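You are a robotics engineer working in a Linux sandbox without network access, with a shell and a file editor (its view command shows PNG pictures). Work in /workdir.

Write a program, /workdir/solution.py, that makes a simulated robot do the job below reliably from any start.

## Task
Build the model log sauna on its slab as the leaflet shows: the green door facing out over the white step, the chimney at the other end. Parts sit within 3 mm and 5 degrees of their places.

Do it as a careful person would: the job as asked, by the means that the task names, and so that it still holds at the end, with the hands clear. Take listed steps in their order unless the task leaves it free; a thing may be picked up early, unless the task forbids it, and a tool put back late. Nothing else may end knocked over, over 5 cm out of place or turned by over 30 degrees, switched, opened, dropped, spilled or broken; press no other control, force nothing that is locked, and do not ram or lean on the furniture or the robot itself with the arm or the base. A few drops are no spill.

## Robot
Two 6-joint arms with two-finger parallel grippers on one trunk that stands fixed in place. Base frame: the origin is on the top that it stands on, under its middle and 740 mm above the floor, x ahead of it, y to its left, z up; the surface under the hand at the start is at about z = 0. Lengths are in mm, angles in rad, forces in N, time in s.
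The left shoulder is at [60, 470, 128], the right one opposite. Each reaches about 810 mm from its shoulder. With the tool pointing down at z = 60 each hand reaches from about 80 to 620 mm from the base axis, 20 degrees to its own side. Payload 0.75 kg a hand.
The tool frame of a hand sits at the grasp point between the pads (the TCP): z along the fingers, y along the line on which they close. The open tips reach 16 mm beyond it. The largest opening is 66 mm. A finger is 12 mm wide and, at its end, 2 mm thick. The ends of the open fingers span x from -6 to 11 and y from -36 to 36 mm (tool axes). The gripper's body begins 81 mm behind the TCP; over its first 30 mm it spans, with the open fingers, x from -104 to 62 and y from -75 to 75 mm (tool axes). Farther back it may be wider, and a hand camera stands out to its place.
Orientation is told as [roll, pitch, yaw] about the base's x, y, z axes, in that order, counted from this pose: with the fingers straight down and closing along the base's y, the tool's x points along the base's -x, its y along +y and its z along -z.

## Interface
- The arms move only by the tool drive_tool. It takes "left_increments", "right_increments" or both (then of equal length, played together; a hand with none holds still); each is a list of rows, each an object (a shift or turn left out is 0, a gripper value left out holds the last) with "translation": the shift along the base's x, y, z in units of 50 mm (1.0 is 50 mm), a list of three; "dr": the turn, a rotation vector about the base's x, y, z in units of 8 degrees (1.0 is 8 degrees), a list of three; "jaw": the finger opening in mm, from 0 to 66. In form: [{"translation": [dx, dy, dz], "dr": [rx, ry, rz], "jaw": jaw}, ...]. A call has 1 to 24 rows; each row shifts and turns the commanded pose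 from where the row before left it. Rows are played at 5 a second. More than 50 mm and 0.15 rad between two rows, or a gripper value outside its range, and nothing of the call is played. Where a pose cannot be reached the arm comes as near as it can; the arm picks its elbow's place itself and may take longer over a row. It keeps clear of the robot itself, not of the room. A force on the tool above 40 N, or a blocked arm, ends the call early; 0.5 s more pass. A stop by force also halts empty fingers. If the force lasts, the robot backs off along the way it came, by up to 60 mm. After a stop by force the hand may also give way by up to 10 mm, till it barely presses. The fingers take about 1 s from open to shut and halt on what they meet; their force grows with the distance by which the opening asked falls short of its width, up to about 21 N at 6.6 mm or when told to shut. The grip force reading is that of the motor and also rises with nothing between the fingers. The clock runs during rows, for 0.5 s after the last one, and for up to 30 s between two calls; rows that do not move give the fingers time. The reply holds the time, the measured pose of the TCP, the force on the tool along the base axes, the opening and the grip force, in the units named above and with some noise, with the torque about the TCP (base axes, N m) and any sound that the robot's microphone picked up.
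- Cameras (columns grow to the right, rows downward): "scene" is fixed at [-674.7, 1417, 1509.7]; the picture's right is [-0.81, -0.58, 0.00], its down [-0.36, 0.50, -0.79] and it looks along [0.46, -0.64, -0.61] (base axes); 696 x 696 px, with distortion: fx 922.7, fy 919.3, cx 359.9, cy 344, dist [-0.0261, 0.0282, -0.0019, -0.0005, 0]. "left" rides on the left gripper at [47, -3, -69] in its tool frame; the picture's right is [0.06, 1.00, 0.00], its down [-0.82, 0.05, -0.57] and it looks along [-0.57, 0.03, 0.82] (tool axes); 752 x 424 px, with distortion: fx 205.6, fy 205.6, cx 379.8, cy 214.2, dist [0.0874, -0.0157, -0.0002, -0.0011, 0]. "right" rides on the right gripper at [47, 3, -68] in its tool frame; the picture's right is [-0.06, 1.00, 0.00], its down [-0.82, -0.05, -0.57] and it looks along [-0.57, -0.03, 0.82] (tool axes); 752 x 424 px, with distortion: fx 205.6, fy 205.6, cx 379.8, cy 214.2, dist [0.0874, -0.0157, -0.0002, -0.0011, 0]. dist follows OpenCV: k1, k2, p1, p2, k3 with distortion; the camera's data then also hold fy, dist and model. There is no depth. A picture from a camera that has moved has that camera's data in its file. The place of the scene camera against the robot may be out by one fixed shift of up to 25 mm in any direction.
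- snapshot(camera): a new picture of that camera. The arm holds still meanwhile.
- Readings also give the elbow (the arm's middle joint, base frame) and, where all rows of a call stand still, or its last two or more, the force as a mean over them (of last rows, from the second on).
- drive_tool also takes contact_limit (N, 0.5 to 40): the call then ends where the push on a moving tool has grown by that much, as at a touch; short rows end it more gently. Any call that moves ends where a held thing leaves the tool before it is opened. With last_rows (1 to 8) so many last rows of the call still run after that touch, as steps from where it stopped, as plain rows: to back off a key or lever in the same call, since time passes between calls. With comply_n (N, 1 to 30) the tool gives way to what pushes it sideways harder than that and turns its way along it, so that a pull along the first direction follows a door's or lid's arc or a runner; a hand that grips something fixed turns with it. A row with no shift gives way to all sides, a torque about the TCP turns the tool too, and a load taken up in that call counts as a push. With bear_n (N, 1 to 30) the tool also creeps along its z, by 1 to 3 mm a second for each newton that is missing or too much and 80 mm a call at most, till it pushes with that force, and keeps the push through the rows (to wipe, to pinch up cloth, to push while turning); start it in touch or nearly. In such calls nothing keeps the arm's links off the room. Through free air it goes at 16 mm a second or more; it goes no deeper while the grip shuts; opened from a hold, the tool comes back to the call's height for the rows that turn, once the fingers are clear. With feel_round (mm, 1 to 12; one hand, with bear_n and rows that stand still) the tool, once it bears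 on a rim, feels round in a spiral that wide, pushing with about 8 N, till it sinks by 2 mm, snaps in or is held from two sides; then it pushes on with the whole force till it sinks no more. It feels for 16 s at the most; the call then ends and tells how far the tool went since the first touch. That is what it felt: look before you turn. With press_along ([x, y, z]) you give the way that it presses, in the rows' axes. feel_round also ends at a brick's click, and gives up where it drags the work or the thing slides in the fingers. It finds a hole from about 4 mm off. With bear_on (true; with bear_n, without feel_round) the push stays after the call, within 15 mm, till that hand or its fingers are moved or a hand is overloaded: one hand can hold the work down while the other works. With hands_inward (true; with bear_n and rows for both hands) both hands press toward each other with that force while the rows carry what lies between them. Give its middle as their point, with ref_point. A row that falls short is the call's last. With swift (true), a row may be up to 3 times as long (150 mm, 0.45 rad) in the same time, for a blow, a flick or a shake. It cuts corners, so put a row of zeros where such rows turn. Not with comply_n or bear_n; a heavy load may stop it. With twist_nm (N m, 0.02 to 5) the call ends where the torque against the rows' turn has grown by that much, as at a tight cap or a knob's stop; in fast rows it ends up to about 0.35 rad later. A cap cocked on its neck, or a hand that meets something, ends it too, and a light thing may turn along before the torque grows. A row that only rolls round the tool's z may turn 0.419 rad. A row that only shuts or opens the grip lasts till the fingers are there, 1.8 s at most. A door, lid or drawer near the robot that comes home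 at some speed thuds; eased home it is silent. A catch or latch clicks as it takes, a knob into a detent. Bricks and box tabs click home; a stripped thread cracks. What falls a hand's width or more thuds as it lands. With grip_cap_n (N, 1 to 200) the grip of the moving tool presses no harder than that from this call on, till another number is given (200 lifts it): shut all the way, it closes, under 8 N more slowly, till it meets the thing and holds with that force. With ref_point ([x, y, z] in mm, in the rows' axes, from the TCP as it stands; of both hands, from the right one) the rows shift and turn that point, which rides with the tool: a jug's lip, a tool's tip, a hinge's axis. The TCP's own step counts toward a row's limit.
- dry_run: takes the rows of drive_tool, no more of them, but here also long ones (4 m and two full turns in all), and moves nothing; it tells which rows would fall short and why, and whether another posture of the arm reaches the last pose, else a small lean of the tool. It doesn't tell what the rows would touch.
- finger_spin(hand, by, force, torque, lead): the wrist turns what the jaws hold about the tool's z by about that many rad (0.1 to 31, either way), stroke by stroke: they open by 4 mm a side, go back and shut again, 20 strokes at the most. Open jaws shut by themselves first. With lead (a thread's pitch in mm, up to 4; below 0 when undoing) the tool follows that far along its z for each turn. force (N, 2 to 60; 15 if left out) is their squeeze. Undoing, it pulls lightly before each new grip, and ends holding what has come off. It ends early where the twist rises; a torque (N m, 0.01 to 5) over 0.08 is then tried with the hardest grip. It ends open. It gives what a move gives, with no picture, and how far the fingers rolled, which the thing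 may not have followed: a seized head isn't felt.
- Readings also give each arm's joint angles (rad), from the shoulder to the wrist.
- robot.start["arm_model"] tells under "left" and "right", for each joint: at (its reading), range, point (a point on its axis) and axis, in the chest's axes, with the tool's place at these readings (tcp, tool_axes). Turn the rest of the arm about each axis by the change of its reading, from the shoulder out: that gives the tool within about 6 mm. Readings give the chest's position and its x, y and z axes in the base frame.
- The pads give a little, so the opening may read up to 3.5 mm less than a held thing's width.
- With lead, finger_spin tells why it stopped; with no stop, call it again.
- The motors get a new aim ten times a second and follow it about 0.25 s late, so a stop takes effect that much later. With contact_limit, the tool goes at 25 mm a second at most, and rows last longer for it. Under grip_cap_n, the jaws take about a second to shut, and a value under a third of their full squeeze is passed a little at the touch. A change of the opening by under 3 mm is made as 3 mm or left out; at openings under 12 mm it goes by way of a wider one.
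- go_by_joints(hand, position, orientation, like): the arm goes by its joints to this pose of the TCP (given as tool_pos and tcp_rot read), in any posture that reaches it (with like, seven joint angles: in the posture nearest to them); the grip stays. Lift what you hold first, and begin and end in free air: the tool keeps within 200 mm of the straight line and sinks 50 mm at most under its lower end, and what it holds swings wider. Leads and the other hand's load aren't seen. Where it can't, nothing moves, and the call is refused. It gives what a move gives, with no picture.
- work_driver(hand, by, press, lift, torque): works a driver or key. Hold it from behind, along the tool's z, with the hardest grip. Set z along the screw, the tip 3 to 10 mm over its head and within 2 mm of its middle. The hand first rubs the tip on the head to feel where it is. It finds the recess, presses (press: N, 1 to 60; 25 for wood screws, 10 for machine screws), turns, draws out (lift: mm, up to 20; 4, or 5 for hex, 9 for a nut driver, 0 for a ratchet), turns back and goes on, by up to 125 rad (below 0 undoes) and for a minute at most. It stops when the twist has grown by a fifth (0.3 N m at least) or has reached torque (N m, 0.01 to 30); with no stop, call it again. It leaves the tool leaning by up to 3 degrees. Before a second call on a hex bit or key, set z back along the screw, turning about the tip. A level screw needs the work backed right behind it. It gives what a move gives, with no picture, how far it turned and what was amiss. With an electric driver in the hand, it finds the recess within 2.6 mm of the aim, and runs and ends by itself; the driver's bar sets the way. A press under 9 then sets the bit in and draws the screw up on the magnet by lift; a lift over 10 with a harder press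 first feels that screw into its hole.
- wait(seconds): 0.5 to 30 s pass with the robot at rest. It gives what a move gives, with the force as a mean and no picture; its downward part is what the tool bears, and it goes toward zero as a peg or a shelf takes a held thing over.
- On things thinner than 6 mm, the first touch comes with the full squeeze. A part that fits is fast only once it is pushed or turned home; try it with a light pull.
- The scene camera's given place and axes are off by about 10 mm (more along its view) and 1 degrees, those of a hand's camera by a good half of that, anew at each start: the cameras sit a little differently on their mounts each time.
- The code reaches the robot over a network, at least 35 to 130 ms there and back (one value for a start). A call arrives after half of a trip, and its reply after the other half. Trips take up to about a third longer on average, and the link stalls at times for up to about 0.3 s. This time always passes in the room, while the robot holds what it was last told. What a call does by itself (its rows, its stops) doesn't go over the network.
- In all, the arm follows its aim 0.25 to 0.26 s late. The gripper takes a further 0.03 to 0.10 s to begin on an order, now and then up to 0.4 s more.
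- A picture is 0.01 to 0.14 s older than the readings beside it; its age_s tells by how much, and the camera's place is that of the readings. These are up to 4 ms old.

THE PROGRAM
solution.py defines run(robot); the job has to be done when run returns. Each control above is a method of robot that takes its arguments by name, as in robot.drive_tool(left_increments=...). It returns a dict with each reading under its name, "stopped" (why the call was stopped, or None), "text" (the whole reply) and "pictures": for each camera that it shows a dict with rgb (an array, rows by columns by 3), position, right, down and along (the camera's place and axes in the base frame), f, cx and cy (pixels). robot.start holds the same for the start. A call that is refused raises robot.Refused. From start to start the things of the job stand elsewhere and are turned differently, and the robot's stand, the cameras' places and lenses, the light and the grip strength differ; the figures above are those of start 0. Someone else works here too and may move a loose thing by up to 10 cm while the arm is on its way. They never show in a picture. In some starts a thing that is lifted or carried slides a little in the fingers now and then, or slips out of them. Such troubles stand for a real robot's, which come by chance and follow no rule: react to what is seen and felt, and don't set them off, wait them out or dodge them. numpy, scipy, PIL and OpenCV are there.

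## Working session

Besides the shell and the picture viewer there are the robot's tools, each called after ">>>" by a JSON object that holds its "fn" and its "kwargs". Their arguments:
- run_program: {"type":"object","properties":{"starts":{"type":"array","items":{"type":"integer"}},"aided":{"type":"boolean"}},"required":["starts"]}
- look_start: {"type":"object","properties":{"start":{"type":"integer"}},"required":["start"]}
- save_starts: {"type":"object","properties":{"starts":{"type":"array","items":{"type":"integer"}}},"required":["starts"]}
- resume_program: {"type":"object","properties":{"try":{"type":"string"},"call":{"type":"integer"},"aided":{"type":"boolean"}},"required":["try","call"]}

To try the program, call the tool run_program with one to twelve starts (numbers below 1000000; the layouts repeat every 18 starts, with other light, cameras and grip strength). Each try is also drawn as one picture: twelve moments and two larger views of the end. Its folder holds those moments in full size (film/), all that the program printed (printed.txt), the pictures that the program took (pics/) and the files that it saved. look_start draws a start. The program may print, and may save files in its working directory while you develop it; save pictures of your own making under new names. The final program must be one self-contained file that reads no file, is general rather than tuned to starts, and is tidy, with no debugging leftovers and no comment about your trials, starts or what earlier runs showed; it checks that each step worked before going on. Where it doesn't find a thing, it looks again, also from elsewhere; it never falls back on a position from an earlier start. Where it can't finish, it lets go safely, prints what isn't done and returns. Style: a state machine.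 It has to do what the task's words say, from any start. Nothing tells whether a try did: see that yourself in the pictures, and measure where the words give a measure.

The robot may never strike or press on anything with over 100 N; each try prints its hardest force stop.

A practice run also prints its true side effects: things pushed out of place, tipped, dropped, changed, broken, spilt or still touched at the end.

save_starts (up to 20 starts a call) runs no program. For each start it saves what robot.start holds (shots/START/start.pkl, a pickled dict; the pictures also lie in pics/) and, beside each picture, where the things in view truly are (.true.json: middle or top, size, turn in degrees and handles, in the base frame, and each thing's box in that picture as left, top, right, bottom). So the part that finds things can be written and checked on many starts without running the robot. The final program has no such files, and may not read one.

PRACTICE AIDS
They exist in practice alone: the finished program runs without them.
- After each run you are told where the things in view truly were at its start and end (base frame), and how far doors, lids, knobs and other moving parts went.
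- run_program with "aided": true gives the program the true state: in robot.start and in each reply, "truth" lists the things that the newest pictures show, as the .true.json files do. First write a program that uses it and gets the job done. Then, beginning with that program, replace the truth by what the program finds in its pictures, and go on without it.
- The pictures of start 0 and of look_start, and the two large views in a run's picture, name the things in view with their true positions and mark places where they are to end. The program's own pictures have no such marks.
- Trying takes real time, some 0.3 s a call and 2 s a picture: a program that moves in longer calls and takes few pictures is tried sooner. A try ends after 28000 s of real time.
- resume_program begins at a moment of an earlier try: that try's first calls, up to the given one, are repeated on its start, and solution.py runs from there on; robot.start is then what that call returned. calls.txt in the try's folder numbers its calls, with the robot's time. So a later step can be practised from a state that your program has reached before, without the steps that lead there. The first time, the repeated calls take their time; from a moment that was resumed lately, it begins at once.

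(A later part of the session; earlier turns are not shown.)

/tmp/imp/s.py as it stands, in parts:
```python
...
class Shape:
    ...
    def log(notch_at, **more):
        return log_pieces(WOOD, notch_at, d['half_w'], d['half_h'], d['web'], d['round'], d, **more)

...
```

>>> {"fn": "run_program", "kwargs": {"starts": [100,101,102,103,104,105,106,107,108,109,110,111]}}

```text
start 100: the program ran to its end; ended at 1299 s after 602 calls; force stops 0; side effects: none; picture: runs/022_start100/film.png
truly, at the start (base frame, mm): slate slab middle [304.0, 25.0, 15.0], turned 88.0 degrees; long log middle [335.0, 152.0, 12.0], turned -3.0 degrees; long log middle [241.0, -124.0, 12.0], turned -17.0 degrees; door log middle [257.0, 389.0, 12.0], turned -100.0 degrees; short log middle [213.0, -362.0, 12.0], turned 120.0 degrees; long log middle [338.0, 207.0, 12.0], turned -3.0 degrees; long log middle [264.0, -215.0, 12.0], turned -2.0 degrees; door log middle [333.0, 413.0, 12.0], turned -87.0 degrees; short log middle [319.0, -382.0, 12.0], turned -106.0 degrees; long log middle [256.0, 255.0, 12.0], turned 4.0 degrees; long log middle [348.0, -258.0, 12.0], turned -2.0 degrees; gable middle [400.0, 410.0, 28.0], turned -93.0 degrees; gable middle [416.0, -367.0, 28.0], turned -99.0 degrees; ridge beam middle [502.0, 340.0, 9.0], turned 92.0 degrees; model roof middle [596.0, -281.0, 34.0], turned -176.0 degrees; model chimney middle [489.0, 27.0, 23.0], turned 27.0 degrees
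truly, at the end (base frame, mm): slate slab middle [304.0, 25.0, 15.0], turned 88.0 degrees; long log middle [294.0, -30.0, 54.0], turned 178.0 degrees; long log middle [294.0, -30.0, 30.0], turned -2.0 degrees; door log middle [368.0, 22.0, 66.0], turned 88.0 degrees; short log middle [227.0, 27.0, 66.0], turned -92.0 degrees; long log middle [298.0, 80.0, 30.0], turned -2.0 degrees; long log middle [295.0, -30.0, 78.0], turned -2.0 degrees; door log middle [367.0, 22.0, 42.0], turned 88.0 degrees; short log middle [226.0, 27.0, 42.0], turned -92.0 degrees; long log middle [298.0, 80.0, 54.0], turned -2.0 degrees; long log middle [299.0, 80.0, 78.0], turned 178.0 degrees; gable middle [412.0, 403.0, 10.0], turned 91.0 degrees; gable middle [227.0, 28.0, 106.0], turned -92.0 degrees; ridge beam middle [502.0, 340.0, 9.0], turned 92.0 degrees; model roof middle [596.0, -281.0, 34.0], turned -176.0 degrees; model chimney middle [489.0, 27.0, 23.0], turned 27.0 degrees
Traceback (most recent call last):
  File "solution.py", line 1940, in run
    try: MAIN(b)
         ~~~~^^^
  File "solution.py", line 1984, in MAIN
    PLAN = dict(min(PLANS, key=lambda x: np.linalg.norm(p - x[0]))[1]); say('PLAN', PLAN); b.run()
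                                                                                           ~~~~~^^
  File "solution.py", line 1392, in run
    state = state()
  File "solution.py", line 1978, in _capped
    if _time.time() - T0 > 3000: raise RuntimeError('practice time is up')
                                 ^^^^^^^^^^^^^^^^^^^^^^^^^^^^^^^^^^^^^^^^^
RuntimeError: practice time is up

real 3005 cpu 479 sim 1299 calls 602 pics 131 search@71 ACC-lo1@94 recover@101 search@103 search@242 set_aside@264 offer@264 recover@265 set_aside@267 offer@267 set_aside@285 ACC-ga10@476 recover@481 search@483 search@529 recover@547 search@553 recover@574 search@580 recover@600

start 101: the program ran to its end; ended at 1341 s after 666 calls; force stops 0; side effects: none; picture: runs/022_start101/film.png
truly, at the start (base frame, mm): slate slab middle [289.0, -25.0, 15.0], turned -90.0 degrees; long log middle [149.0, 120.0, 12.0], turned -174.0 degrees; long log middle [321.0, -154.0, 12.0], turned 6.0 degrees; door log middle [255.0, 409.0, 12.0], turned -57.0 degrees; short log middle [234.0, -383.0, 12.0], turned -40.0 degrees; long log middle [285.0, 208.0, 12.0], turned 0.0 degrees; long log middle [247.0, -210.0, 12.0], turned 177.0 degrees; door log middle [339.0, 402.0, 12.0], turned -91.0 degrees; short log middle [364.0, -375.0, 12.0], turned -93.0 degrees; long log middle [336.0, 255.0, 12.0], turned -2.0 degrees; long log middle [330.0, -255.0, 12.0], turned 3.0 degrees; gable middle [407.0, 392.0, 28.0], turned -97.0 degrees; gable middle [415.0, -464.0, 28.0], turned 97.0 degrees; ridge beam middle [517.0, 353.0, 9.0], turned 99.0 degrees; model roof middle [581.0, -358.0, 34.0], turned 86.0 degrees; model chimney middle [425.0, 144.0, 23.0], turned 23.0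 degrees
truly, at the end (base frame, mm): slate slab middle [289.0, -25.0, 15.0], turned -90.0 degrees; long log middle [298.0, 30.0, 54.0], turned 180.0 degrees; long log middle [296.0, -79.0, 30.0], turned 0.0 degrees; door log middle [369.0, -26.0, 66.0], turned 89.0 degrees; short log middle [367.0, -25.0, 42.0], turned -91.0 degrees; long log middle [298.0, 31.0, 30.0], turned 0.0 degrees; long log middle [297.0, -80.0, 78.0], turned 180.0 degrees; door log middle [226.0, -25.0, 66.0], turned -90.0 degrees; short log middle [227.0, -24.0, 42.0], turned 89.0 degrees; long log middle [298.0, 30.0, 78.0], turned 0.0 degrees; long log middle [297.0, -80.0, 54.0], turned 0.0 degrees; gable middle [367.0, -25.0, 106.0], turned -90.0 degrees; gable middle [228.0, -26.0, 106.0], turned 89.0 degrees; ridge beam middle [478.0, 444.0, 7.0], turned 174.0 degrees; model roof middle [581.0, -358.0, 34.0], turned 86.0 degrees; model chimney middle [425.0, 144.0, 23.0], turned 23.0 degrees
Traceback (most recent call last):
  File "solution.py", line 1940, in run
    try: MAIN(b)
         ~~~~^^^
  File "solution.py", line 1984, in MAIN
    PLAN = dict(min(PLANS, key=lambda x: np.linalg.norm(p - x[0]))[1]); say('PLAN', PLAN); b.run()
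                                                                                           ~~~~~^^
  File "solution.py", line 1392, in run
    state = state()
  File "solution.py", line 1978, in _capped
    if _time.time() - T0 > 3000: raise RuntimeError('practice time is up')
                                 ^^^^^^^^^^^^^^^^^^^^^^^^^^^^^^^^^^^^^^^^^
RuntimeError: practice time is up

real 3056 cpu 461 sim 1341 calls 666 pics 160 ACC-lo0@211 recover@213 search@215 recover@357 set_aside@372 ACC-be12@475 recover@479 search@481 rummage@494 inspect@559 search@563 rummage@575 inspect@638 inspect@651 search@654

start 102: the program ran to its end; ended at 1170 s after 575 calls; force stops 0; side effects: none; picture: runs/022_start102/film.png
truly, at the start (base frame, mm): slate slab middle [316.0, -42.0, 15.0], turned -98.0 degrees; long log middle [206.0, 99.0, 12.0], turned 0.0 degrees; long log middle [320.0, -185.0, 12.0], turned -1.0 degrees; door log middle [114.0, 334.0, 12.0], turned -161.0 degrees; short log middle [228.0, -531.0, 12.0], turned 91.0 degrees; long log middle [247.0, 152.0, 12.0], turned 7.0 degrees; long log middle [281.0, -228.0, 12.0], turned 1.0 degrees; door log middle [366.0, 327.0, 12.0], turned -80.0 degrees; short log middle [308.0, -469.0, 12.0], turned -87.0 degrees; long log middle [265.0, 212.0, 12.0], turned 3.0 degrees; long log middle [237.0, -286.0, 12.0], turned -179.0 degrees; gable middle [413.0, 461.0, 28.0], turned -5.0 degrees; gable middle [370.0, -467.0, 28.0], turned -102.0 degrees; ridge beam middle [465.0, 227.0, 9.0], turned -90.0 degrees; model roof middle [558.0, -442.0, 34.0], turned 148.0 degrees; model chimney middle [476.0, 59.0, 23.0], turned -97.0 degrees
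truly, at the end (base frame, mm): slate slab middle [316.0, -42.0, 15.0], turned -98.0 degrees; long log middle [332.0, 12.0, 30.0], turned -8.0 degrees; long log middle [316.0, -97.0, 30.0], turned -8.0 degrees; door log middle [254.0, -33.0, 66.0], turned -98.0 degrees; short log middle [394.0, -54.0, 66.0], turned 82.0 degrees; long log middle [332.0, 11.0, 54.0], turned -8.0 degrees; long log middle [317.0, -97.0, 54.0], turned -8.0 degrees; door log middle [254.0, -32.0, 42.0], turned -98.0 degrees; short log middle [394.0, -52.0, 42.0], turned -98.0 degrees; long log middle [332.0, 11.0, 78.0], turned -8.0 degrees; long log middle [317.0, -98.0, 78.0], turned 172.0 degrees; gable middle [256.0, -34.0, 106.0], turned -98.0 degrees; ridge beam middle [325.0, -44.0, 126.0], turned -8.0 degrees; model roof middle [326.0, -44.0, 124.0], turned -98.0 degrees; model chimney middle [387.0, 137.0, 11.0], turned -2.0 degrees; pail stave middle [285.0, 811.0, 66.0], turned -90.0 degrees
Not placed: chimney
real 2756 cpu 413 sim 1170 calls 575 pics 127 recover@72 ACC-sh8@153 recover@155 search@157 search@223 search@332 set_aside@516 ACC-ch14@540 recover@544 search@546 recover@568 set_aside@570 offer@570 STOP@571

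start 103: the program ran to its end; ended at 1400 s after 688 calls; force stops 0; side effects: none; picture: runs/022_start103/film.png
truly, at the start (base frame, mm): slate slab middle [344.0, -80.0, 15.0], turned -88.0 degrees; long log middle [236.0, 69.0, 12.0], turned 169.0 degrees; long log middle [396.0, -213.0, 12.0], turned 1.0 degrees; door log middle [184.0, 311.0, 12.0], turned -78.0 degrees; short log middle [237.0, -430.0, 12.0], turned -17.0 degrees; long log middle [240.0, 140.0, 12.0], turned -2.0 degrees; long log middle [366.0, -260.0, 12.0], turned -1.0 degrees; door log middle [292.0, 335.0, 12.0], turned -104.0 degrees; short log middle [394.0, -429.0, 12.0], turned -89.0 degrees; long log middle [329.0, 217.0, 12.0], turned 2.0 degrees; long log middle [314.0, -308.0, 12.0], turned 0.0 degrees; gable middle [465.0, 388.0, 28.0], turned -91.0 degrees; gable middle [439.0, -437.0, 28.0], turned -87.0 degrees; ridge beam middle [556.0, 262.0, 9.0], turned 8.0 degrees; model roof middle [614.0, -444.0, 34.0], turned -126.0 degrees; model chimney middle [393.0, 52.0, 23.0], turned 103.0 degrees
truly, at the end (base frame, mm): slate slab middle [344.0, -80.0, 15.0], turned -88.0 degrees; long log middle [349.0, -24.0, 54.0], turned -178.0 degrees; long log middle [354.0, -135.0, 30.0], turned 2.0 degrees; door log middle [281.0, -82.0, 66.0], turned -87.0 degrees; short log middle [421.0, -76.0, 42.0], turned -87.0 degrees; long log middle [349.0, -23.0, 78.0], turned 3.0 degrees; long log middle [349.0, -25.0, 30.0], turned 2.0 degrees; door log middle [280.0, -82.0, 42.0], turned -87.0 degrees; short log middle [421.0, -75.0, 66.0], turned -87.0 degrees; long log middle [354.0, -134.0, 78.0], turned 2.0 degrees; long log middle [354.0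, -134.0, 54.0], turned 2.0 degrees; gable middle [480.0, -35.0, 21.0], turned -78.0 degrees; gable middle [281.0, -81.0, 106.0], turned -87.0 degrees; ridge beam middle [139.0, -161.0, 9.0], turned -91.0 degrees; model roof middle [614.0, -444.0, 34.0], turned -126.0 degrees; model chimney middle [393.0, 52.0, 23.0], turned 103.0 degrees
Traceback (most recent call last):
  File "solution.py", line 1940, in run
    try: MAIN(b)
         ~~~~^^^
  File "solution.py", line 1984, in MAIN
    PLAN = dict(min(PLANS, key=lambda x: np.linalg.norm(p - x[0]))[1]); say('PLAN', PLAN); b.run()
                                                                                           ~~~~~^^
  File "solution.py", line 1392, in run
    state = state()
  File "solution.py", line 1978, in _capped
    if _time.time() - T0 > 3000: raise RuntimeError('practice time is up')
                                 ^^^^^^^^^^^^^^^^^^^^^^^^^^^^^^^^^^^^^^^^^
RuntimeError: practice time is up

real 3161 cpu 472 sim 1399 calls 688 pics 157 ACC-do6@251 recover@255 search@257 set_aside@279 offer@279 set_aside@296 ACC-ga10@527 recover@529 search@531 search@547 rummage@559 inspect@624 rummage@624 inspect@688

start 104: the program ran to its end; ended at 896 s after 442 calls; force stops 0; side effects: none; picture: runs/022_start104/film.png
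truly, at the start (base frame, mm): slate slab middle [328.0, -1.0, 15.0], turned -87.0 degrees; long log middle [359.0, 138.0, 12.0], turned 2.0 degrees; long log middle [364.0, -156.0, 12.0], turned 3.0 degrees; door log middle [239.0, 390.0, 12.0], turned -120.0 degrees; short log middle [138.0, -286.0, 12.0], turned 91.0 degrees; long log middle [219.0, 206.0, 12.0], turned -3.0 degrees; long log middle [400.0, -205.0, 12.0], turned -1.0 degrees; door log middle [354.0, 377.0, 12.0], turned -87.0 degrees; short log middle [316.0, -368.0, 12.0], turned -66.0 degrees; long log middle [264.0, 257.0, 12.0], turned -2.0 degrees; long log middle [288.0, -254.0, 12.0], turned -4.0 degrees; gable middle [421.0, 404.0, 28.0], turned -95.0 degrees; gable middle [413.0, -382.0, 28.0], turned -74.0 degrees; ridge beam middle [498.0, 375.0, 9.0], turned 94.0 degrees; model roof middle [593.0, -403.0, 34.0], turned 21.0 degrees; model chimney middle [490.0, 178.0, 23.0], turned 169.0 degrees
truly, at the end (base frame, mm): slate slab middle [328.0, -1.0, 15.0], turned -87.0 degrees; long log middle [333.0, 54.0, 30.0], turned 3.0 degrees; long log middle [133.0, -42.0, 10.0], turned 89.0 degrees; door log middle [266.0, -5.0, 66.0], turned -87.0 degrees; short log middle [407.0, 4.0, 66.0], turned -87.0 degrees; long log middle [334.0, 55.0, 54.0], turned 3.0 degrees; long log middle [339.0, -56.0, 30.0], turned 3.0 degrees; door log middle [266.0, -4.0, 42.0], turned -87.0 degrees; short log middle [407.0, 4.0, 42.0], turned -87.0 degrees; long log middle [335.0, 54.0, 78.0], turned 3.0 degrees; long log middle [340.0, -55.0, 54.0], turned 3.0 degrees; gable middle [421.0, 404.0, 28.0], turned -95.0 degrees; gable middle [413.0, -382.0, 28.0], turned -74.0 degrees; ridge beam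 middle [498.0, 375.0, 9.0], turned 94.0 degrees; model roof middle [593.0, -403.0, 34.0], turned 21.0 degrees; model chimney middle [490.0, 178.0, 23.0], turned 169.0 degrees
Not placed: long, gable, gable, beam, roof, chimney
real 2289 cpu 341 sim 896 calls 442 pics 89 ACC-lo1@111 recover@113 search@115 set_aside@141 offer@141 recover@149 set_aside@157 offer@157 set_aside@175 search@392 recover@405 recover@408 recover@411 recover@414 recover@417 recover@420 recover@423 recover@426 recover@429 recover@432 recover@435 recover@438

start 105: the program ran to its end; ended at 1463 s after 709 calls; force stops 0; side effects: none; picture: runs/022_start105/film.png
truly, at the start (base frame, mm): slate slab middle [302.0, -2.0, 15.0], turned 2.0 degrees; long log middle [353.0, 151.0, 12.0], turned -6.0 degrees; long log middle [279.0, -166.0, 12.0], turned 4.0 degrees; door log middle [303.0, 399.0, 12.0], turned -93.0 degrees; short log middle [173.0, -329.0, 12.0], turned -175.0 degrees; long log middle [272.0, 204.0, 12.0], turned -2.0 degrees; long log middle [377.0, -210.0, 12.0], turned -1.0 degrees; door log middle [363.0, 421.0, 12.0], turned -78.0 degrees; short log middle [329.0, -373.0, 12.0], turned -110.0 degrees; long log middle [348.0, 253.0, 12.0], turned 0.0 degrees; long log middle [319.0, -257.0, 12.0], turned -2.0 degrees; gable middle [240.0, 398.0, 28.0], turned 101.0 degrees; gable middle [404.0, -370.0, 28.0], turned -83.0 degrees; ridge beam middle [487.0, 258.0, 9.0], turned -88.0 degrees; model roof middle [588.0, -354.0, 34.0], turned 104.0 degrees; model chimney middle [408.0, 201.0, 23.0], turned 172.0 degrees
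truly, at the end (base frame, mm): slate slab middle [302.0, -2.0, 15.0], turned 2.0 degrees; long log middle [246.0, 4.0, 30.0], turned -88.0 degrees; long log middle [246.0, 4.0, 78.0], turned -88.0 degrees; door log middle [304.0, -65.0, 66.0], turned 2.0 degrees; short log middle [299.0, 76.0, 66.0], turned 2.0 degrees; long log middle [357.0, 8.0, 54.0], turned 92.0 degrees; long log middle [247.0, 5.0, 54.0], turned 92.0 degrees; door log middle [304.0, -65.0, 42.0], turned 2.0 degrees; short log middle [299.0, 76.0, 42.0], turned 2.0 degrees; long log middle [357.0, 8.0, 30.0], turned 92.0 degrees; long log middle [356.0, 8.0, 78.0], turned -88.0 degrees; gable middle [299.0, 76.0, 106.0], turned 2.0 degrees; gable middle [303.0, -64.0, 106.0], turned 2.0 degrees; ridge beam middle [441.0, 17.0, 52.0], turned -11.0 degrees; model roof middle [588.0, -354.0, 34.0], turned 104.0 degrees; model chimney middle [408.0, 201.0, 23.0], turned 172.0 degrees
Traceback (most recent call last):
  File "solution.py", line 1940, in run
    try: MAIN(b)
         ~~~~^^^
  File "solution.py", line 1984, in MAIN
    PLAN = dict(min(PLANS, key=lambda x: np.linalg.norm(p - x[0]))[1]); say('PLAN', PLAN); b.run()
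                                                                                           ~~~~~^^
  File "solution.py", line 1392, in run
    state = state()
  File "solution.py", line 1978, in _capped
    if _time.time() - T0 > 3000: raise RuntimeError('practice time is up')
                                 ^^^^^^^^^^^^^^^^^^^^^^^^^^^^^^^^^^^^^^^^^
RuntimeError: practice time is up

real 3261 cpu 513 sim 1462 calls 709 pics 161 search@70 STOP@114 recover@114 search@116 search@132 ACC-sh9@336 recover@339 search@341 recover@444 STOP@446 recover@446 search@449 set_aside@472 offer@472 set_aside@490 ACC-be12@589 recover@591 search@593 rummage@606 inspect@671 inspect@685 inspect@697 inspect@709

start 106: the program ran to its end; ended at 484 s after 231 calls; force stops 0; side effects: none; picture: runs/022_start106/film.png
truly, at the start (base frame, mm): slate slab middle [220.0, -51.0, 15.0], turned -107.0 degrees; long log middle [250.0, 101.0, 12.0], turned 3.0 degrees; long log middle [277.0, -199.0, 12.0], turned -1.0 degrees; door log middle [154.0, 333.0, 12.0], turned 77.0 degrees; short log middle [226.0, -537.0, 12.0], turned -101.0 degrees; long log middle [277.0, 166.0, 12.0], turned 0.0 degrees; long log middle [260.0, -254.0, 12.0], turned 6.0 degrees; door log middle [244.0, 352.0, 12.0], turned -91.0 degrees; short log middle [341.0, -466.0, 12.0], turned -67.0 degrees; long log middle [269.0, 215.0, 12.0], turned -2.0 degrees; long log middle [282.0, -303.0, 12.0], turned 3.0 degrees; gable middle [376.0, 372.0, 28.0], turned -91.0 degrees; gable middle [521.0, -518.0, 28.0], turned -129.0 degrees; ridge beam middle [540.0, 359.0, 9.0], turned 28.0 degrees; model roof middle [513.0, -330.0, 34.0], turned -86.0 degrees; model chimney middle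 [409.0, 115.0, 23.0], turned 148.0 degrees
truly, at the end (base frame, mm): slate slab middle [220.0, -51.0, 15.0], turned -107.0 degrees; long log middle [244.0, 0.0, 30.0], turned -17.0 degrees; long log middle [211.0, -106.0, 30.0], turned -17.0 degrees; door log middle [154.0, 333.0, 12.0], turned 77.0 degrees; short log middle [226.0, -537.0, 12.0], turned -101.0 degrees; long log middle [277.0, 166.0, 12.0], turned 0.0 degrees; long log middle [260.0, -254.0, 12.0], turned 6.0 degrees; door log middle [143.0, -27.0, 48.0], turned -98.0 degrees; short log middle [295.0, -73.0, 42.0], turned 73.0 degrees; long log middle [269.0, 215.0, 12.0], turned -2.0 degrees; long log middle [282.0, -303.0, 12.0], turned 3.0 degrees; gable middle [376.0, 372.0, 28.0], turned -91.0 degrees; gable middle [521.0, -518.0, 28.0], turned -129.0 degrees; ridge beam middle [540.0, 359.0, 9.0], turned 28.0 degrees; model roof middle [513.0, -330.0, 34.0], turned -86.0 degrees; model chimney middle [409.0, 115.0, 23.0], turned 148.0 degrees
Not placed: door, long, long, door, short, long, long, gable, gable, beam, roof, chimney
real 1542 cpu 235 sim 484 calls 231 pics 48 search@93 ACC-do7@179 recover@181 search@183 recover@197 recover@200 recover@203 recover@206 recover@209 recover@212 recover@215 recover@218 recover@221 recover@224 recover@227

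start 107: the program ran to its end; ended at 1297 s after 642 calls; force stops 0; side effects: none; picture: runs/022_start107/film.png
truly, at the start (base frame, mm): slate slab middle [250.0, 15.0, 15.0], turned 83.0 degrees; long log middle [271.0, 166.0, 12.0], turned -4.0 degrees; long log middle [237.0, -139.0, 12.0], turned 0.0 degrees; door log middle [165.0, 336.0, 12.0], turned 83.0 degrees; short log middle [228.0, -369.0, 12.0], turned 137.0 degrees; long log middle [317.0, 211.0, 12.0], turned 2.0 degrees; long log middle [248.0, -201.0, 12.0], turned 2.0 degrees; door log middle [250.0, 360.0, 12.0], turned -110.0 degrees; short log middle [341.0, -404.0, 12.0], turned -78.0 degrees; long log middle [353.0, 254.0, 12.0], turned 0.0 degrees; long log middle [340.0, -252.0, 12.0], turned 1.0 degrees; gable middle [537.0, 397.0, 28.0], turned 11.0 degrees; gable middle [409.0, -420.0, 28.0], turned 84.0 degrees; ridge beam middle [522.0, 182.0, 9.0], turned 84.0 degrees; model roof middle [622.0, -328.0, 34.0], turned -113.0 degrees; model chimney middle [439.0, 93.0, 23.0], turned 37.0 degrees
truly, at the end (base frame, mm): slate slab middle [250.0, 15.0, 15.0], turned 83.0 degrees; long log middle [249.0, 70.0, 30.0], turned -7.0 degrees; long log middle [235.0, -39.0, 30.0], turned -7.0 degrees; door log middle [313.0, 6.0, 66.0], turned 83.0 degrees; short log middle [173.0, 23.0, 66.0], turned 83.0 degrees; long log middle [249.0, 70.0, 54.0], turned -7.0 degrees; long log middle [235.0, -39.0, 54.0], turned -7.0 degrees; door log middle [312.0, 7.0, 42.0], turned 83.0 degrees; short log middle [172.0, 24.0, 42.0], turned -97.0 degrees; long log middle [248.0, 69.0, 78.0], turned -7.0 degrees; long log middle [235.0, -40.0, 78.0], turned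 -7.0 degrees; model roof middle [241.0, 14.0, 124.0], turned 83.0 degrees; model chimney middle [312.0, -164.0, 11.0], turned -55.0 degrees; pail stave middle [335.0, 861.0, 66.0], turned -90.0 degrees
Traceback (most recent call last):
  File "solution.py", line 1940, in run
    try: MAIN(b)
         ~~~~^^^
  File "solution.py", line 1984, in MAIN
    PLAN = dict(min(PLANS, key=lambda x: np.linalg.norm(p - x[0]))[1]); say('PLAN', PLAN); b.run()
                                                                                           ~~~~~^^
  File "solution.py", line 1392, in run
    state = state()
  File "solution.py", line 1978, in _capped
    if _time.time() - T0 > 3000: raise RuntimeError('practice time is up')
                                 ^^^^^^^^^^^^^^^^^^^^^^^^^^^^^^^^^^^^^^^^^
RuntimeError: practice time is up

real 3044 cpu 471 sim 1297 calls 642 pics 147 search@96 ACC-lo3@292 recover@294 search@296 ACC-ch14@523 recover@525 search@527 rummage@540 inspect@605 inspect@617 inspect@630 inspect@642

start 108: the program ran to its end; ended at 1316 s after 682 calls; force stops 0; side effects: none; picture: runs/022_start108/film.png
truly, at the start (base frame, mm): slate slab middle [308.0, 8.0, 15.0], turned -90.0 degrees; long log middle [339.0, 133.0, 12.0], turned 1.0 degrees; long log middle [375.0, -120.0, 12.0], turned 6.0 degrees; door log middle [249.0, 363.0, 12.0], turned 6.0 degrees; short log middle [235.0, -362.0, 12.0], turned 37.0 degrees; long log middle [249.0, 196.0, 12.0], turned 12.0 degrees; long log middle [300.0, -189.0, 12.0], turned -8.0 degrees; door log middle [359.0, 375.0, 12.0], turned -90.0 degrees; short log middle [364.0, -402.0, 12.0], turned -81.0 degrees; long log middle [310.0, 261.0, 12.0], turned 0.0 degrees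; long log middle [275.0, -250.0, 12.0], turned 5.0 degrees; gable middle [417.0, 371.0, 28.0], turned -103.0 degrees; gable middle [539.0, -430.0, 28.0], turned 158.0 degrees; ridge beam middle [470.0, 241.0, 9.0], turned -92.0 degrees; model roof middle [592.0, -254.0, 34.0], turned -93.0 degrees; model chimney middle [479.0, 63.0, 23.0], turned 79.0 degrees
truly, at the end (base frame, mm): slate slab middle [308.0, 8.0, 15.0], turned -90.0 degrees; long log middle [316.0, 64.0, 30.0], turned 0.0 degrees; long log middle [316.0, -47.0, 30.0], turned 0.0 degrees; door log middle [245.0, 8.0, 42.0], turned -90.0 degrees; short log middle [386.0, 8.0, 66.0], turned -90.0 degrees; long log middle [316.0, 63.0, 54.0], turned 0.0 degrees; long log middle [316.0, -47.0, 54.0], turned 0.0 degrees; door log middle [245.0, 7.0, 66.0], turned -90.0 degrees; short log middle [386.0, 8.0, 42.0], turned -90.0 degrees; long log middle [316.0, 62.0, 78.0], turned 0.0 degrees; long log middle [316.0, -48.0, 78.0], turned 0.0 degrees; gable middle [386.0, 7.0, 106.0], turned -90.0 degrees; gable middle [246.0, 6.0, 106.0], turned -90.0 degrees; ridge beam middle [316.0, 6.0, 126.0], turned -180.0 degrees; model roof middle [592.0, -254.0, 34.0], turned -93.0 degrees; model chimney middle [479.0, 63.0, 23.0], turned 79.0 degrees
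Traceback (most recent call last):
  File "solution.py", line 1940, in run
    try: MAIN(b)
         ~~~~^^^
  File "solution.py", line 1984, in MAIN
    PLAN = dict(min(PLANS, key=lambda x: np.linalg.norm(p - x[0]))[1]); say('PLAN', PLAN); b.run()
                                                                                           ~~~~~^^
  File "solution.py", line 1392, in run
    state = state()
  File "solution.py", line 1978, in _capped
    if _time.time() - T0 > 3000: raise RuntimeError('practice time is up')
                                 ^^^^^^^^^^^^^^^^^^^^^^^^^^^^^^^^^^^^^^^^^
RuntimeError: practice time is up

real 3020 cpu 411 sim 1316 calls 682 pics 146 ACC-do7@261 recover@263 search@265 STOP@429 recover@429 search@431 ACC-be12@494 recover@499 search@501 rummage@514 inspect@579 search@583 set_aside@606 offer@606 set_aside@624

start 109: the program ran to its end; ended at 1009 s after 504 calls; force stops 0; side effects: none; picture: runs/022_start109/film.png
truly, at the start (base frame, mm): slate slab middle [266.0, -2.0, 15.0], turned -109.0 degrees; long log middle [325.0, 162.0, 12.0], turned 3.0 degrees; long log middle [307.0, -160.0, 12.0], turned 1.0 degrees; door log middle [219.0, 357.0, 12.0], turned -9.0 degrees; long log middle [326.0, 211.0, 12.0], turned -5.0 degrees; long log middle [369.0, -206.0, 12.0], turned 5.0 degrees; door log middle [386.0, 404.0, 12.0], turned -105.0 degrees; short log middle [329.0, -440.0, 12.0], turned 88.0 degrees; long log middle [311.0, 263.0, 12.0], turned 4.0 degrees; long log middle [302.0, -276.0, 12.0], turned 6.0 degrees; gable middle [555.0, 439.0, 28.0], turned 62.0 degrees; gable middle [478.0, -473.0, 28.0], turned -10.0 degrees; ridge beam middle [527.0, 168.0, 9.0], turned 87.0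 degrees; model roof middle [619.0, -279.0, 34.0], turned -9.0 degrees; model chimney middle [466.0, 154.0, 23.0], turned -31.0 degrees; leaflet middle [662.0, 92.0, 133.0], turned -90.0 degrees
truly, at the end (base frame, mm): slate slab middle [266.0, -2.0, 15.0], turned -109.0 degrees; long log middle [292.0, 47.0, 30.0], turned -19.0 degrees; long log middle [256.0, -57.0, 30.0], turned -19.0 degrees; door log middle [207.0, 18.0, 66.0], turned -110.0 degrees; short log middle [341.0, -28.0, 42.0], turned -109.0 degrees; long log middle [293.0, 47.0, 54.0], turned -19.0 degrees; long log middle [256.0, -57.0, 54.0], turned -19.0 degrees; door log middle [207.0, 18.0, 42.0], turned -109.0 degrees; short log middle [340.0, -28.0, 66.0], turned 70.0 degrees; long log middle [293.0, 46.0, 78.0], turned -19.0 degrees; long log middle [256.0, -57.0, 78.0], turned -19.0 degrees; gable middle [347.0, 89.0, 77.0], turned 62.0 degrees; gable middle [478.0, -473.0, 28.0], turned -10.0 degrees; ridge beam middle [527.0, 168.0, 9.0], turned 87.0 degrees; model roof middle [619.0, -279.0, 34.0], turned -9.0 degrees; model chimney middle [466.0, 154.0, 23.0], turned -31.0 degrees
Not placed: gable, gable, beam, roof, chimney
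real 2577 cpu 424 sim 1009 calls 504 pics 112 ACC-ga11@361 recover@363 search@365 rummage@378 inspect@443 inspect@457 inspect@469 recover@470 recover@473 recover@476 recover@479 recover@482 recover@485 recover@488 recover@491 recover@494 recover@497 recover@500

start 110: the program ran to its end; ended at 829 s after 299 calls; force stops 1, the hardest at 46 N; side effects: none; picture: runs/022_start110/film.png
truly, at the start (base frame, mm): slate slab middle [315.0, -8.0, 15.0], turned -81.0 degrees; long log middle [298.0, 158.0, 12.0], turned 1.0 degrees; long log middle [261.0, -154.0, 12.0], turned -5.0 degrees; door log middle [220.0, 402.0, 12.0], turned 62.0 degrees; short log middle [221.0, -421.0, 12.0], turned 99.0 degrees; long log middle [335.0, 202.0, 12.0], turned 0.0 degrees; long log middle [322.0, -211.0, 12.0], turned 4.0 degrees; door log middle [321.0, 362.0, 12.0], turned -99.0 degrees; short log middle [367.0, -447.0, 12.0], turned -91.0 degrees; long log middle [317.0, 251.0, 12.0], turned -3.0 degrees; long log middle [319.0, -276.0, 12.0], turned -4.0 degrees; gable middle [410.0, 375.0, 28.0], turned -85.0 degrees; gable middle [415.0, -402.0, 28.0], turned -84.0 degrees; ridge beam middle [621.0, 318.0, 9.0], turned 150.0 degrees; model roof middle [593.0, -360.0, 34.0], turned 35.0 degrees; model chimney middle [495.0, 62.0, 23.0], turned -178.0 degrees
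truly, at the end (base frame, mm): slate slab middle [315.0, -8.0, 15.0], turned -81.0 degrees; long log middle [298.0, 158.0, 12.0], turned 1.0 degrees; long log middle [130.0, 3.0, 12.0], turned 90.0 degrees; door log middle [220.0, 402.0, 12.0], turned 62.0 degrees; short log middle [221.0, -421.0, 12.0], turned 99.0 degrees; long log middle [335.0, 202.0, 12.0], turned 0.0 degrees; long log middle [322.0, -211.0, 12.0], turned 4.0 degrees; door log middle [321.0, 362.0, 12.0], turned -99.0 degrees; short log middle [367.0, -447.0, 12.0], turned -91.0 degrees; long log middle [317.0, 251.0, 12.0], turned -3.0 degrees; long log middle [319.0, -276.0, 12.0], turned -4.0 degrees; gable middle [410.0, 375.0, 28.0], turned -85.0 degrees; gable middle [415.0, -402.0, 28.0], turned -84.0 degrees; ridge beam middle [621.0, 318.0, 9.0], turned 150.0 degrees; model roof middle [593.0, -360.0, 34.0], turned 35.0 degrees; model chimney middle [495.0, 62.0, 23.0], turned -178.0 degrees
Not placed: long, long, door, short, long, long, door, short, long, long, gable, gable, beam, roof, chimney
real 2449 cpu 436 sim 829 calls 299 pics 63 ACC-lo4@77 recover@79 search@81 recover@104 STOP@106 recover@106 search@109 set_aside@133 offer@133 recover@142 set_aside@150 offer@150 set_aside@167 offer@167 recover@174 set_aside@181 offer@181 recover@188 set_aside@195 offer@195 recover@202 set_aside@209 offer@209 recover@216 set_aside@223 offer@223 recover@233 set_aside@240 offer@240 recover@247 set_aside@254 offer@254 recover@270 set_aside@272 STOP@293 recover@293

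start 111: the program ran to its end; ended at 1269 s after 635 calls; force stops 0; side effects: none; picture: runs/022_start111/film.png
truly, at the start (base frame, mm): slate slab middle [308.0, -30.0, 15.0], turned -88.0 degrees; long log middle [256.0, 130.0, 12.0], turned -12.0 degrees; long log middle [263.0, -154.0, 12.0], turned 2.0 degrees; door log middle [159.0, 342.0, 12.0], turned -3.0 degrees; short log middle [247.0, -380.0, 12.0], turned 113.0 degrees; long log middle [373.0, 206.0, 12.0], turned 7.0 degrees; long log middle [322.0, -206.0, 12.0], turned -4.0 degrees; door log middle [299.0, 388.0, 12.0], turned -95.0 degrees; short log middle [359.0, -461.0, 12.0], turned 90.0 degrees; long log middle [360.0, 263.0, 12.0], turned 1.0 degrees; long log middle [347.0, -253.0, 12.0], turned -3.0 degrees; gable middle [418.0, 380.0, 28.0], turned -85.0 degrees; gable middle [420.0, -370.0, 28.0], turned -88.0 degrees; ridge beam middle [512.0, 241.0, 9.0], turned 102.0 degrees; model roof middle [590.0, -302.0, 34.0], turned -71.0 degrees; model chimney middle [504.0, 82.0, 23.0], turned -152.0 degrees
truly, at the end (base frame, mm): slate slab middle [308.0, -30.0, 15.0], turned -88.0 degrees; long log middle [314.0, 26.0, 30.0], turned 2.0 degrees; long log middle [318.0, -84.0, 30.0], turned 2.0 degrees; door log middle [246.0, -33.0, 66.0], turned -88.0 degrees; short log middle [387.0, -26.0, 66.0], turned 92.0 degrees; long log middle [314.0, 26.0, 54.0], turned 2.0 degrees; long log middle [319.0, -84.0, 54.0], turned 3.0 degrees; door log middle [245.0, -32.0, 42.0], turned -87.0 degrees; short log middle [386.0, -26.0, 42.0], turned 92.0 degrees; long log middle [320.0, -85.0, 78.0], turned 2.0 degrees; gable middle [248.0, -32.0, 106.0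], turned -88.0 degrees; model roof middle [318.0, -29.0, 124.0], turned -88.0 degrees; model chimney middle [368.0, -27.0, 167.0], turned -177.0 degrees
The sauna is built.
real 2953 cpu 390 sim 1269 calls 635 pics 136 ACC-sh8@126 recover@131 search@133 search@179 set_aside@201 offer@201 set_aside@220 ACC-be12@536 recover@538 search@540
```

```bash
cd /workdir && cat > dev/L <<'E'
#!/bin/sh
# usage: L RUN A B
grep -v "  fit\|glide\|settle\|lower\|^\[.*\]     \|  go " runs/$1/log.txt | awk -F'[][ ]+' -v a=$2 -v b=$3 '$2>=a && $2<=b' | cut -c1-${4:-200}
E
chmod +x dev/L; head -30 runs/022_start101/log.txt | cut -c1-160 | grep -v " go "; grep -n "^\[.*\]     " runs/022_start101/log.txt | head -22 | cut -c1-160;  grep JOB runs/022_start101/log.txt | cut -c1-200
```

```text
[   0    0.0] PLAN {('long', 2): 0.8, ('beam', 0): 'side'}
[   0    0.0] SURVEY
[  66  131.4]     sl (array([287.7, -28.2,   0.1]), array([  0. ,  -0. , -90.7]))
[  66  131.4]     le (array([562.4,  74.6,   0. ]), array([-0.2, -0.1,  0.1]))
[  66  131.4]     lo0 (array([ 245.1, -213.2,   11.9]), array([-0. , -0.1, -2.8]))
[  66  131.4]     lo1 (array([284.8, 204.8,  11.5]), array([-0. ,  0. ,  0.1]))
27:[  66  131.4]     sl (array([287.7, -28.2,   0.1]), array([  0. ,  -0. , -90.7]))
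28:[  66  131.4]     le (array([562.4,  74.6,   0. ]), array([-0.2, -0.1,  0.1]))
29:[  66  131.4]     lo0 (array([ 245.1, -213.2,   11.9]), array([-0. , -0.1, -2.8]))
30:[  66  131.4]     lo1 (array([284.8, 204.8,  11.5]), array([-0. ,  0. ,  0.1]))
31:[  66  131.4]     lo2 (array([ 319.5, -158. ,   11.5]), array([-0. ,  0.1,  5.5]))
32:[  66  131.4]     lo3 (array([336.1, 250.9,  11.8]), array([ 0.1,  0. , -2.7]))
33:[  66  131.4]     lo4 (array([ 328.5, -259.4,   11.6]), array([-0. ,  0. ,  2.7]))
34:[  66  131.4]     lo5 (array([148.3, 116.9,  11.5]), array([-0. ,  0. ,  5.8]))
35:[  66  131.4]     do6 (array([341.3, 398.8,  11.8]), array([ -0. ,  -0.1, -91.3]))
36:[  66  131.4]     do7 (array([ 361.8, -379.4,   11.5]), array([ 0.1, -0. , 86.4]))
37:[  66  131.4]     sh8 (array([ 231.8, -386. ,   11.3]), array([  0. ,   0. , -40.1]))
38:[  66  131.4]     sh9 (array([256.8, 407.3,  11.6]), array([ -0. ,  -0.1, -57.7]))
39:[  66  131.4]     ga10 (array([ 412.7, -468.7,   -0.2]), array([  0.1,  -0.1, -83.5]))
40:[  66  131.4]     ga11 (array([407.6, 388.5,  -0.1]), array([-0.2, -0. , 82.9]))
41:[  66  131.4]     be12 (array([518.9, 348.4,   8.8]), array([  0.,  -0., -81.]))
42:[  66  131.4]     ro13 (array([ 579.7, -363.2,    0.4]), array([ 0.2, -0.1, 86.1]))
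43:[  66  131.4]     ch14 (array([424.6, 139.9,   0.8]), array([  0.1,  -0.1, -66.9]))
44:[  66  131.4]     [-0.9  0.1 -0.3  3.8  1.   1.7] [4.1 1.6 0.5]
45:[  66  131.4]     [ 0.5 -0.3 -0.2 -2.4  0.9 -1.4] [-1.6 -1.1  0. ]
308:[ 228  423.1]     sl (array([287.7, -28.5,   0.1]), array([ -0.1,  -0.1, -90.7]))
309:[ 228  423.1]     le (array([562.4,  74.5,   0. ]), array([-0.2, -0.1,  0.1]))
310:[ 228  423.1]     lo0 (array([ 282.8, -134.6,   11.7]), array([ 0.1, -0. , -1.7]))
[  66  131.4] JOB lo2 right cost 0.3 lean 0 at [0.  0.  0.5] from [ 319.5 -158.    11.5] to goal [55.  8. 30.]
[  87  185.7] JOB lo1 left cost 0.6 lean 0 at [0.  0.  0.5] from [284.8 204.7  11.4] to goal [-55.   8.  30.]
[ 119  234.9] JOB do7 right cost 1.3 lean -7 at [-0.  -1.2  0.5] from [ 361.3 -379.7   11.9] to goal [ -0. -62.  42.]
[ 159  309.4] JOB sh8 right cost 2.0 lean 15 at [15.   0.   0.5] from [ 229.1 -386.7   10.9] to goal [ 0. 78. 42.]
[ 198  359.7] JOB lo0 right cost 0.4 lean 0 at [0.  0.  0.5] from [ 244.4 -213.7   12. ] to goal [55.  8. 54.]
[ 228  423.1] JOB lo4 right cost 0.5 lean 0 at [0.  0.  0.5] from [ 328.2 -259.6   12.2] to goal [55.  8. 54.]
[ 252  482.9] JOB lo5 left cost 0.6 lean 0 at [0.  0.  0.5] from [148.4 116.7  11.5] to goal [-55.   8.  54.]
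[ 275  521.6] JOB do6 left cost 1.3 lean 7 at [ 0.  -1.2  0.5] from [341.7 398.4  11.5] to goal [  0. -62.  66.]
[ 299  562.4] JOB sh9 left cost 2.3 lean 22 at [0.  0.  0.5] from [257.7 407.   11.7] to goal [-0. 78. 66.]
[ 326  613.3] JOB lo3 left cost 0.8 lean 0 at [0.  0.  0.5] from [336.3 250.6  11.7] to goal [-55.   8.  78.]
[ 349  653.8] JOB lo0 right cost 79.9 lean -15 at [-87.    0.    0.5] from [ 284.2 -131.2   10.6] to table None
[ 359  684.7] JOB lo0 right cost 28.1 lean -7 at [30.   0.   0.5] from [ 283.1 -133.5   11.3] to table None
[ 385  722.6] JOB lo0 right cost 0.5 lean 0 at [0.  0.  0.5] from [ 339.  -240.2   12.4] to goal [55.  8. 78.]
[ 409  751.1] JOB ga10 right cost 1.1 lean 7 at [ 0.  0. 33.] from [ 412.4 -468.8   -0.1] to goal [  0.  -62.   78.3]
[ 432  788.1] JOB ga11 left cost 1.9 lean 22 at [ 0.  0. 33.] from [408.3 388.3   0.1] to goal [-0.  78.  78.3]
[ 465  838.0] JOB be12 left cost 2.8 lean 22 at [0. 0. 3.] from [519.2 348.    8.5] to goal [ -0.   8. 126.]
[ 559 1048.7] JOB be12 left cost 2.2 lean 22 at [0. 0. 3.] from [479.8 443.    8.5] to goal [ -0.   8. 126.]
[ 651 1296.7] JOB be12 left cost 2.2 lean 22 at [0. 0. 3.] from [479.7 439.7   8.5] to goal [ -0.   8. 126.]
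```

```bash
cd /workdir && cat dev/mo.py dev/lib.py dev/id1.py; ls runs/022_start101 | head -5
```

```text
import sys,cv2,glob,numpy as np
sys.path.insert(0,'/workdir/dev')
from sn import mont
run=glob.glob(f'/workdir/runs/{sys.argv[1]}*')[0]; names=sys.argv[2].split(','); cols=int(sys.argv[3]) if len(sys.argv)>3 else 2; sc=float(sys.argv[4]) if len(sys.argv)>4 else 1
crop=eval(sys.argv[5]) if len(sys.argv)>5 else (0,0,752,424); ims=[]
for n in names:
    im=cv2.imread(f"{run}/{n[0]}{int(n[1:]):03d}.{'jpg' if n[0]=='o' else 'png'}")[...,::-1]; k=2 if n[0]=='o' else 1
    if k==1: im=(255*(im/255.)**.8).astype(np.uint8)
    im=im[crop[1]*k:crop[3]*k,crop[0]*k:crop[2]*k]; ims.append(cv2.resize(im,None,fx=sc/k,fy=sc/k,interpolation=cv2.INTER_AREA if sc/k<1 else cv2.INTER_CUBIC))
mont(ims,cols,'/workdir/v/a.png',names)
import pickle,sys,json,time,glob
exec(''.join(open(f).read() for f in sorted(glob.glob('/workdir/src/[a-h]_*.py'))))
np.set_printoptions(precision=2,suppress=True,linewidth=200)
sys.path.insert(0,'/workdir/dev')
from sn import mont
KIND={'slate slab':'slab','long log':'long','short log':'short','door log':'door','gable':'gable','ridge beam':'beam','model roof':'roof','model chimney':'chimney'}
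REST={'long':11.7,'short':11.7,'door':11.7,'beam':8.5}
def yaw_of(T): return np.arctan2(T[1,0],T[0,0])
def wrap(a,p=2*np.pi): return (a+p/2)%p-p/2
def truth_bodies(things):
    out=[]
    for t in things:
        k=KIND.get(t['name'])
        if k:
            T=flat(t['centre'][0],t['centre'][1],REST.get(k,0),np.radians(t['yaw']))
            if k=='door': T=T@pose((0,1.5,0))
            out.append([k,T])
    return out
def truth(s): return truth_bodies(json.load(open(f'/workdir/shots/{s%18}/pics/000_scene.true.json'))['things'])
def cam_pose(p):
    U,_,V=np.linalg.svd(np.c_[p['right'],p['down'],p['along']]); return pose(p['position'],U@V)
def prep(p): return p['rgb'].astype(np.float32)+BLACK_LEVEL
def draw(rgb,o,sc=2,crop=None,gain=1.3):
    im=cv2.resize((255*(rgb/255.)**(1/gain)).astype(np.uint8),None,fx=sc,fy=sc,interpolation=cv2.INTER_CUBIC)
    for i in range(len(o.pixel)):
        p=(o.pixel[i]+.5)*sc-.5
        w=o.weight[i] if hasattr(o,'weight') else 1
        if hasattr(o,'offset') and w>0:
            q=p+o.offset[i]*o.normal[i]*sc; cv2.line(im,tuple(np.round(p*16).astype(int).tolist()),tuple(np.round(q*16).astype(int).tolist()),(255,0,255),1,cv2.LINE_8,4)
        cv2.circle(im,tuple(np.round(p*16).astype(int).tolist()),16,(0,255,0) if w>.5 else (0,255,255) if w>0 else (255,0,0),-1,cv2.LINE_8,4)
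    if crop: im=im[crop[1]*sc:crop[3]*sc,crop[0]*sc:crop[2]*sc]
    return np.ascontiguousarray(im)
class Fake:
    def __init__(s,start): s.start=start
def load(run):
    st=pickle.load(open(f'/workdir/runs/{run}/start.pkl','rb')); S=pickle.load(open(f'/workdir/runs/{run}/snaps.pkl','rb')); r=Fake(st)
    arms=[Arm(r,h) for h in('left','right')]; cams={a.side:Camera(r,a) for a in arms}; V=[]
    for x in S:
        c=cams[x['hand']]; c.arm.q=x['q']; c.arm.width=x['width']; V.append(View(c,x['pic']['rgb']))
    for c in cams.values(): c.calibrate([v for v in V if v.camera is c])
    return World(arms),V,truth(int(run.split('start')[1]))
SURVEYS=sorted(p.split('/')[-2] for p in glob.glob('/workdir/runs/*/start.pkl'))
def load_cal(run):
    W,V,B=load(run)
    for a,e in zip(W.arms,pickle.load(open(f'/workdir/runs/{run}/errors.pkl','rb'))): a.errors=np.r_[e[:-6],np.zeros(6)]
    return W,V,B
def DEBUG(*a): pass
def report(W,B):
    out=[]
    for p in [W.slab]+W.parts:
        if p.local is None: out.append(p.kind+':MISSING'); continue
        T=p.pose(); k,X=min(B,key=lambda b:np.linalg.norm(b[1][:2,3]-T[:2,3])); D=inv(inv(B[0][1])@X)@inv(W.slab.pose())@T if p is not W.slab else inv(X)@T
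        per=dict(door=2,roof=2,slab=2,chimney=.5).get(k,1)*np.pi
        out.append(f"{p.kind[:2]}{'' if k==p.kind else '!='+k.upper()} {np.linalg.norm(D[:2,3]):.0f}/{np.degrees(wrap(yaw_of(D),per)):.0f}")
    return ', '.join(out)
def replay(run,n):
    """World as it was just before view n was fitted, and that view."""
    d=glob.glob(f'/workdir/runs/{run}*')[0]; R=pickle.load(open(d+'/rec.pkl','rb')); r=Fake(pickle.load(open(d+'/start.pkl','rb')))
    arms=[Arm(r,h) for h in('left','right')]; cams=[Camera(r,a) for a in arms]; W=World(arms); x=R[n]; set_world(W,cams,x['world'])
    def view(k):
        c=cams[R[k]['side']=='right']; q,w=c.arm.q,c.arm.width; c.arm.q,c.arm.width=R[k]['q'],R[k]['width']
        v=View(c,np.ascontiguousarray(cv2.imread(f'{d}/v{k:03d}.png')[...,::-1]))
        if k!=n: c.arm.q,c.arm.width=q,w
        return v
    W.view,W.R,W.cams=view,R,cams
    return W,view(n)
def set_world(W,cams,s):
    goals=list(LEVEL)
    for k,a in enumerate(W.arms): a.errors,a.lead,a.aim,cams[k].mount=s['errors'][k],s['lead'][k],s['aim'][k],s['mounts'][k]
    W.cov=s['cov'].astype(float)
    for b,(p,l,g) in zip([W.slab,W.leaflet]+W.parts,s['bodies']): b.parent,b.local,b.goal={None:None,'slab':W.slab,'left':W.arms[0],'right':W.arms[1]}[p],l,None if g is None else goals[g]
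"""identify() on recorded views: RUN first last"""
exec(open('dev/lib.py').read()); exec(open('src/i_main.py').read())
def builder(W):
    b=Builder.__new__(Builder); b.world=W; b.arms=W.arms; b.planner=Planner(W); b.lost={}; b.start_afresh(); return b
def show(p): return 'MISSING' if p.local is None else f"{apply(p.pose(),p.shape.middle)} x {p.pose()[:3,0]} z {p.pose()[:3,2]} roll {np.degrees(p.roll()):.0f} goal {bool(p.goal)}"
def spy(b):
    f=b.measure
    def g(part,views):
        T=None if part.local is None else part.pose(); o=f(part,views)
        if T is not None: print('   guess',apply(T,part.shape.middle),f'roll {np.degrees(roll_of(T)):.0f} -> {o[0].score:.2f}/{o[0].seen:.0f} net {o[0].net:.0f} house {o[1].net:.0f}',show(part))
        else: print('   alone',round(o[1].net))
        return o
    b.measure=g
if __name__=='__main__':
    run,a,z=sys.argv[1],int(sys.argv[2]),int(sys.argv[3]); W,v=replay(run,z); V=[W.view(k) for k in range(a,z+1)]; b=builder(W); spy(b)
    if len(sys.argv)>5: b.forget(W.parts[int(sys.argv[5])]); b.lost={}
    miss=b.missing(); t=time.time(); pt=eval(sys.argv[4]); b.identify(V,None if pt is None else np.array(pt,float)); print(round(time.time()-t),'s')
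    for p in miss: print(p.kind,show(p))
    if b.missing(): print(clues(W,V,{p.kind for p in b.missing()}))
calls.txt
film
film.png
log.txt
o020.jpg
```

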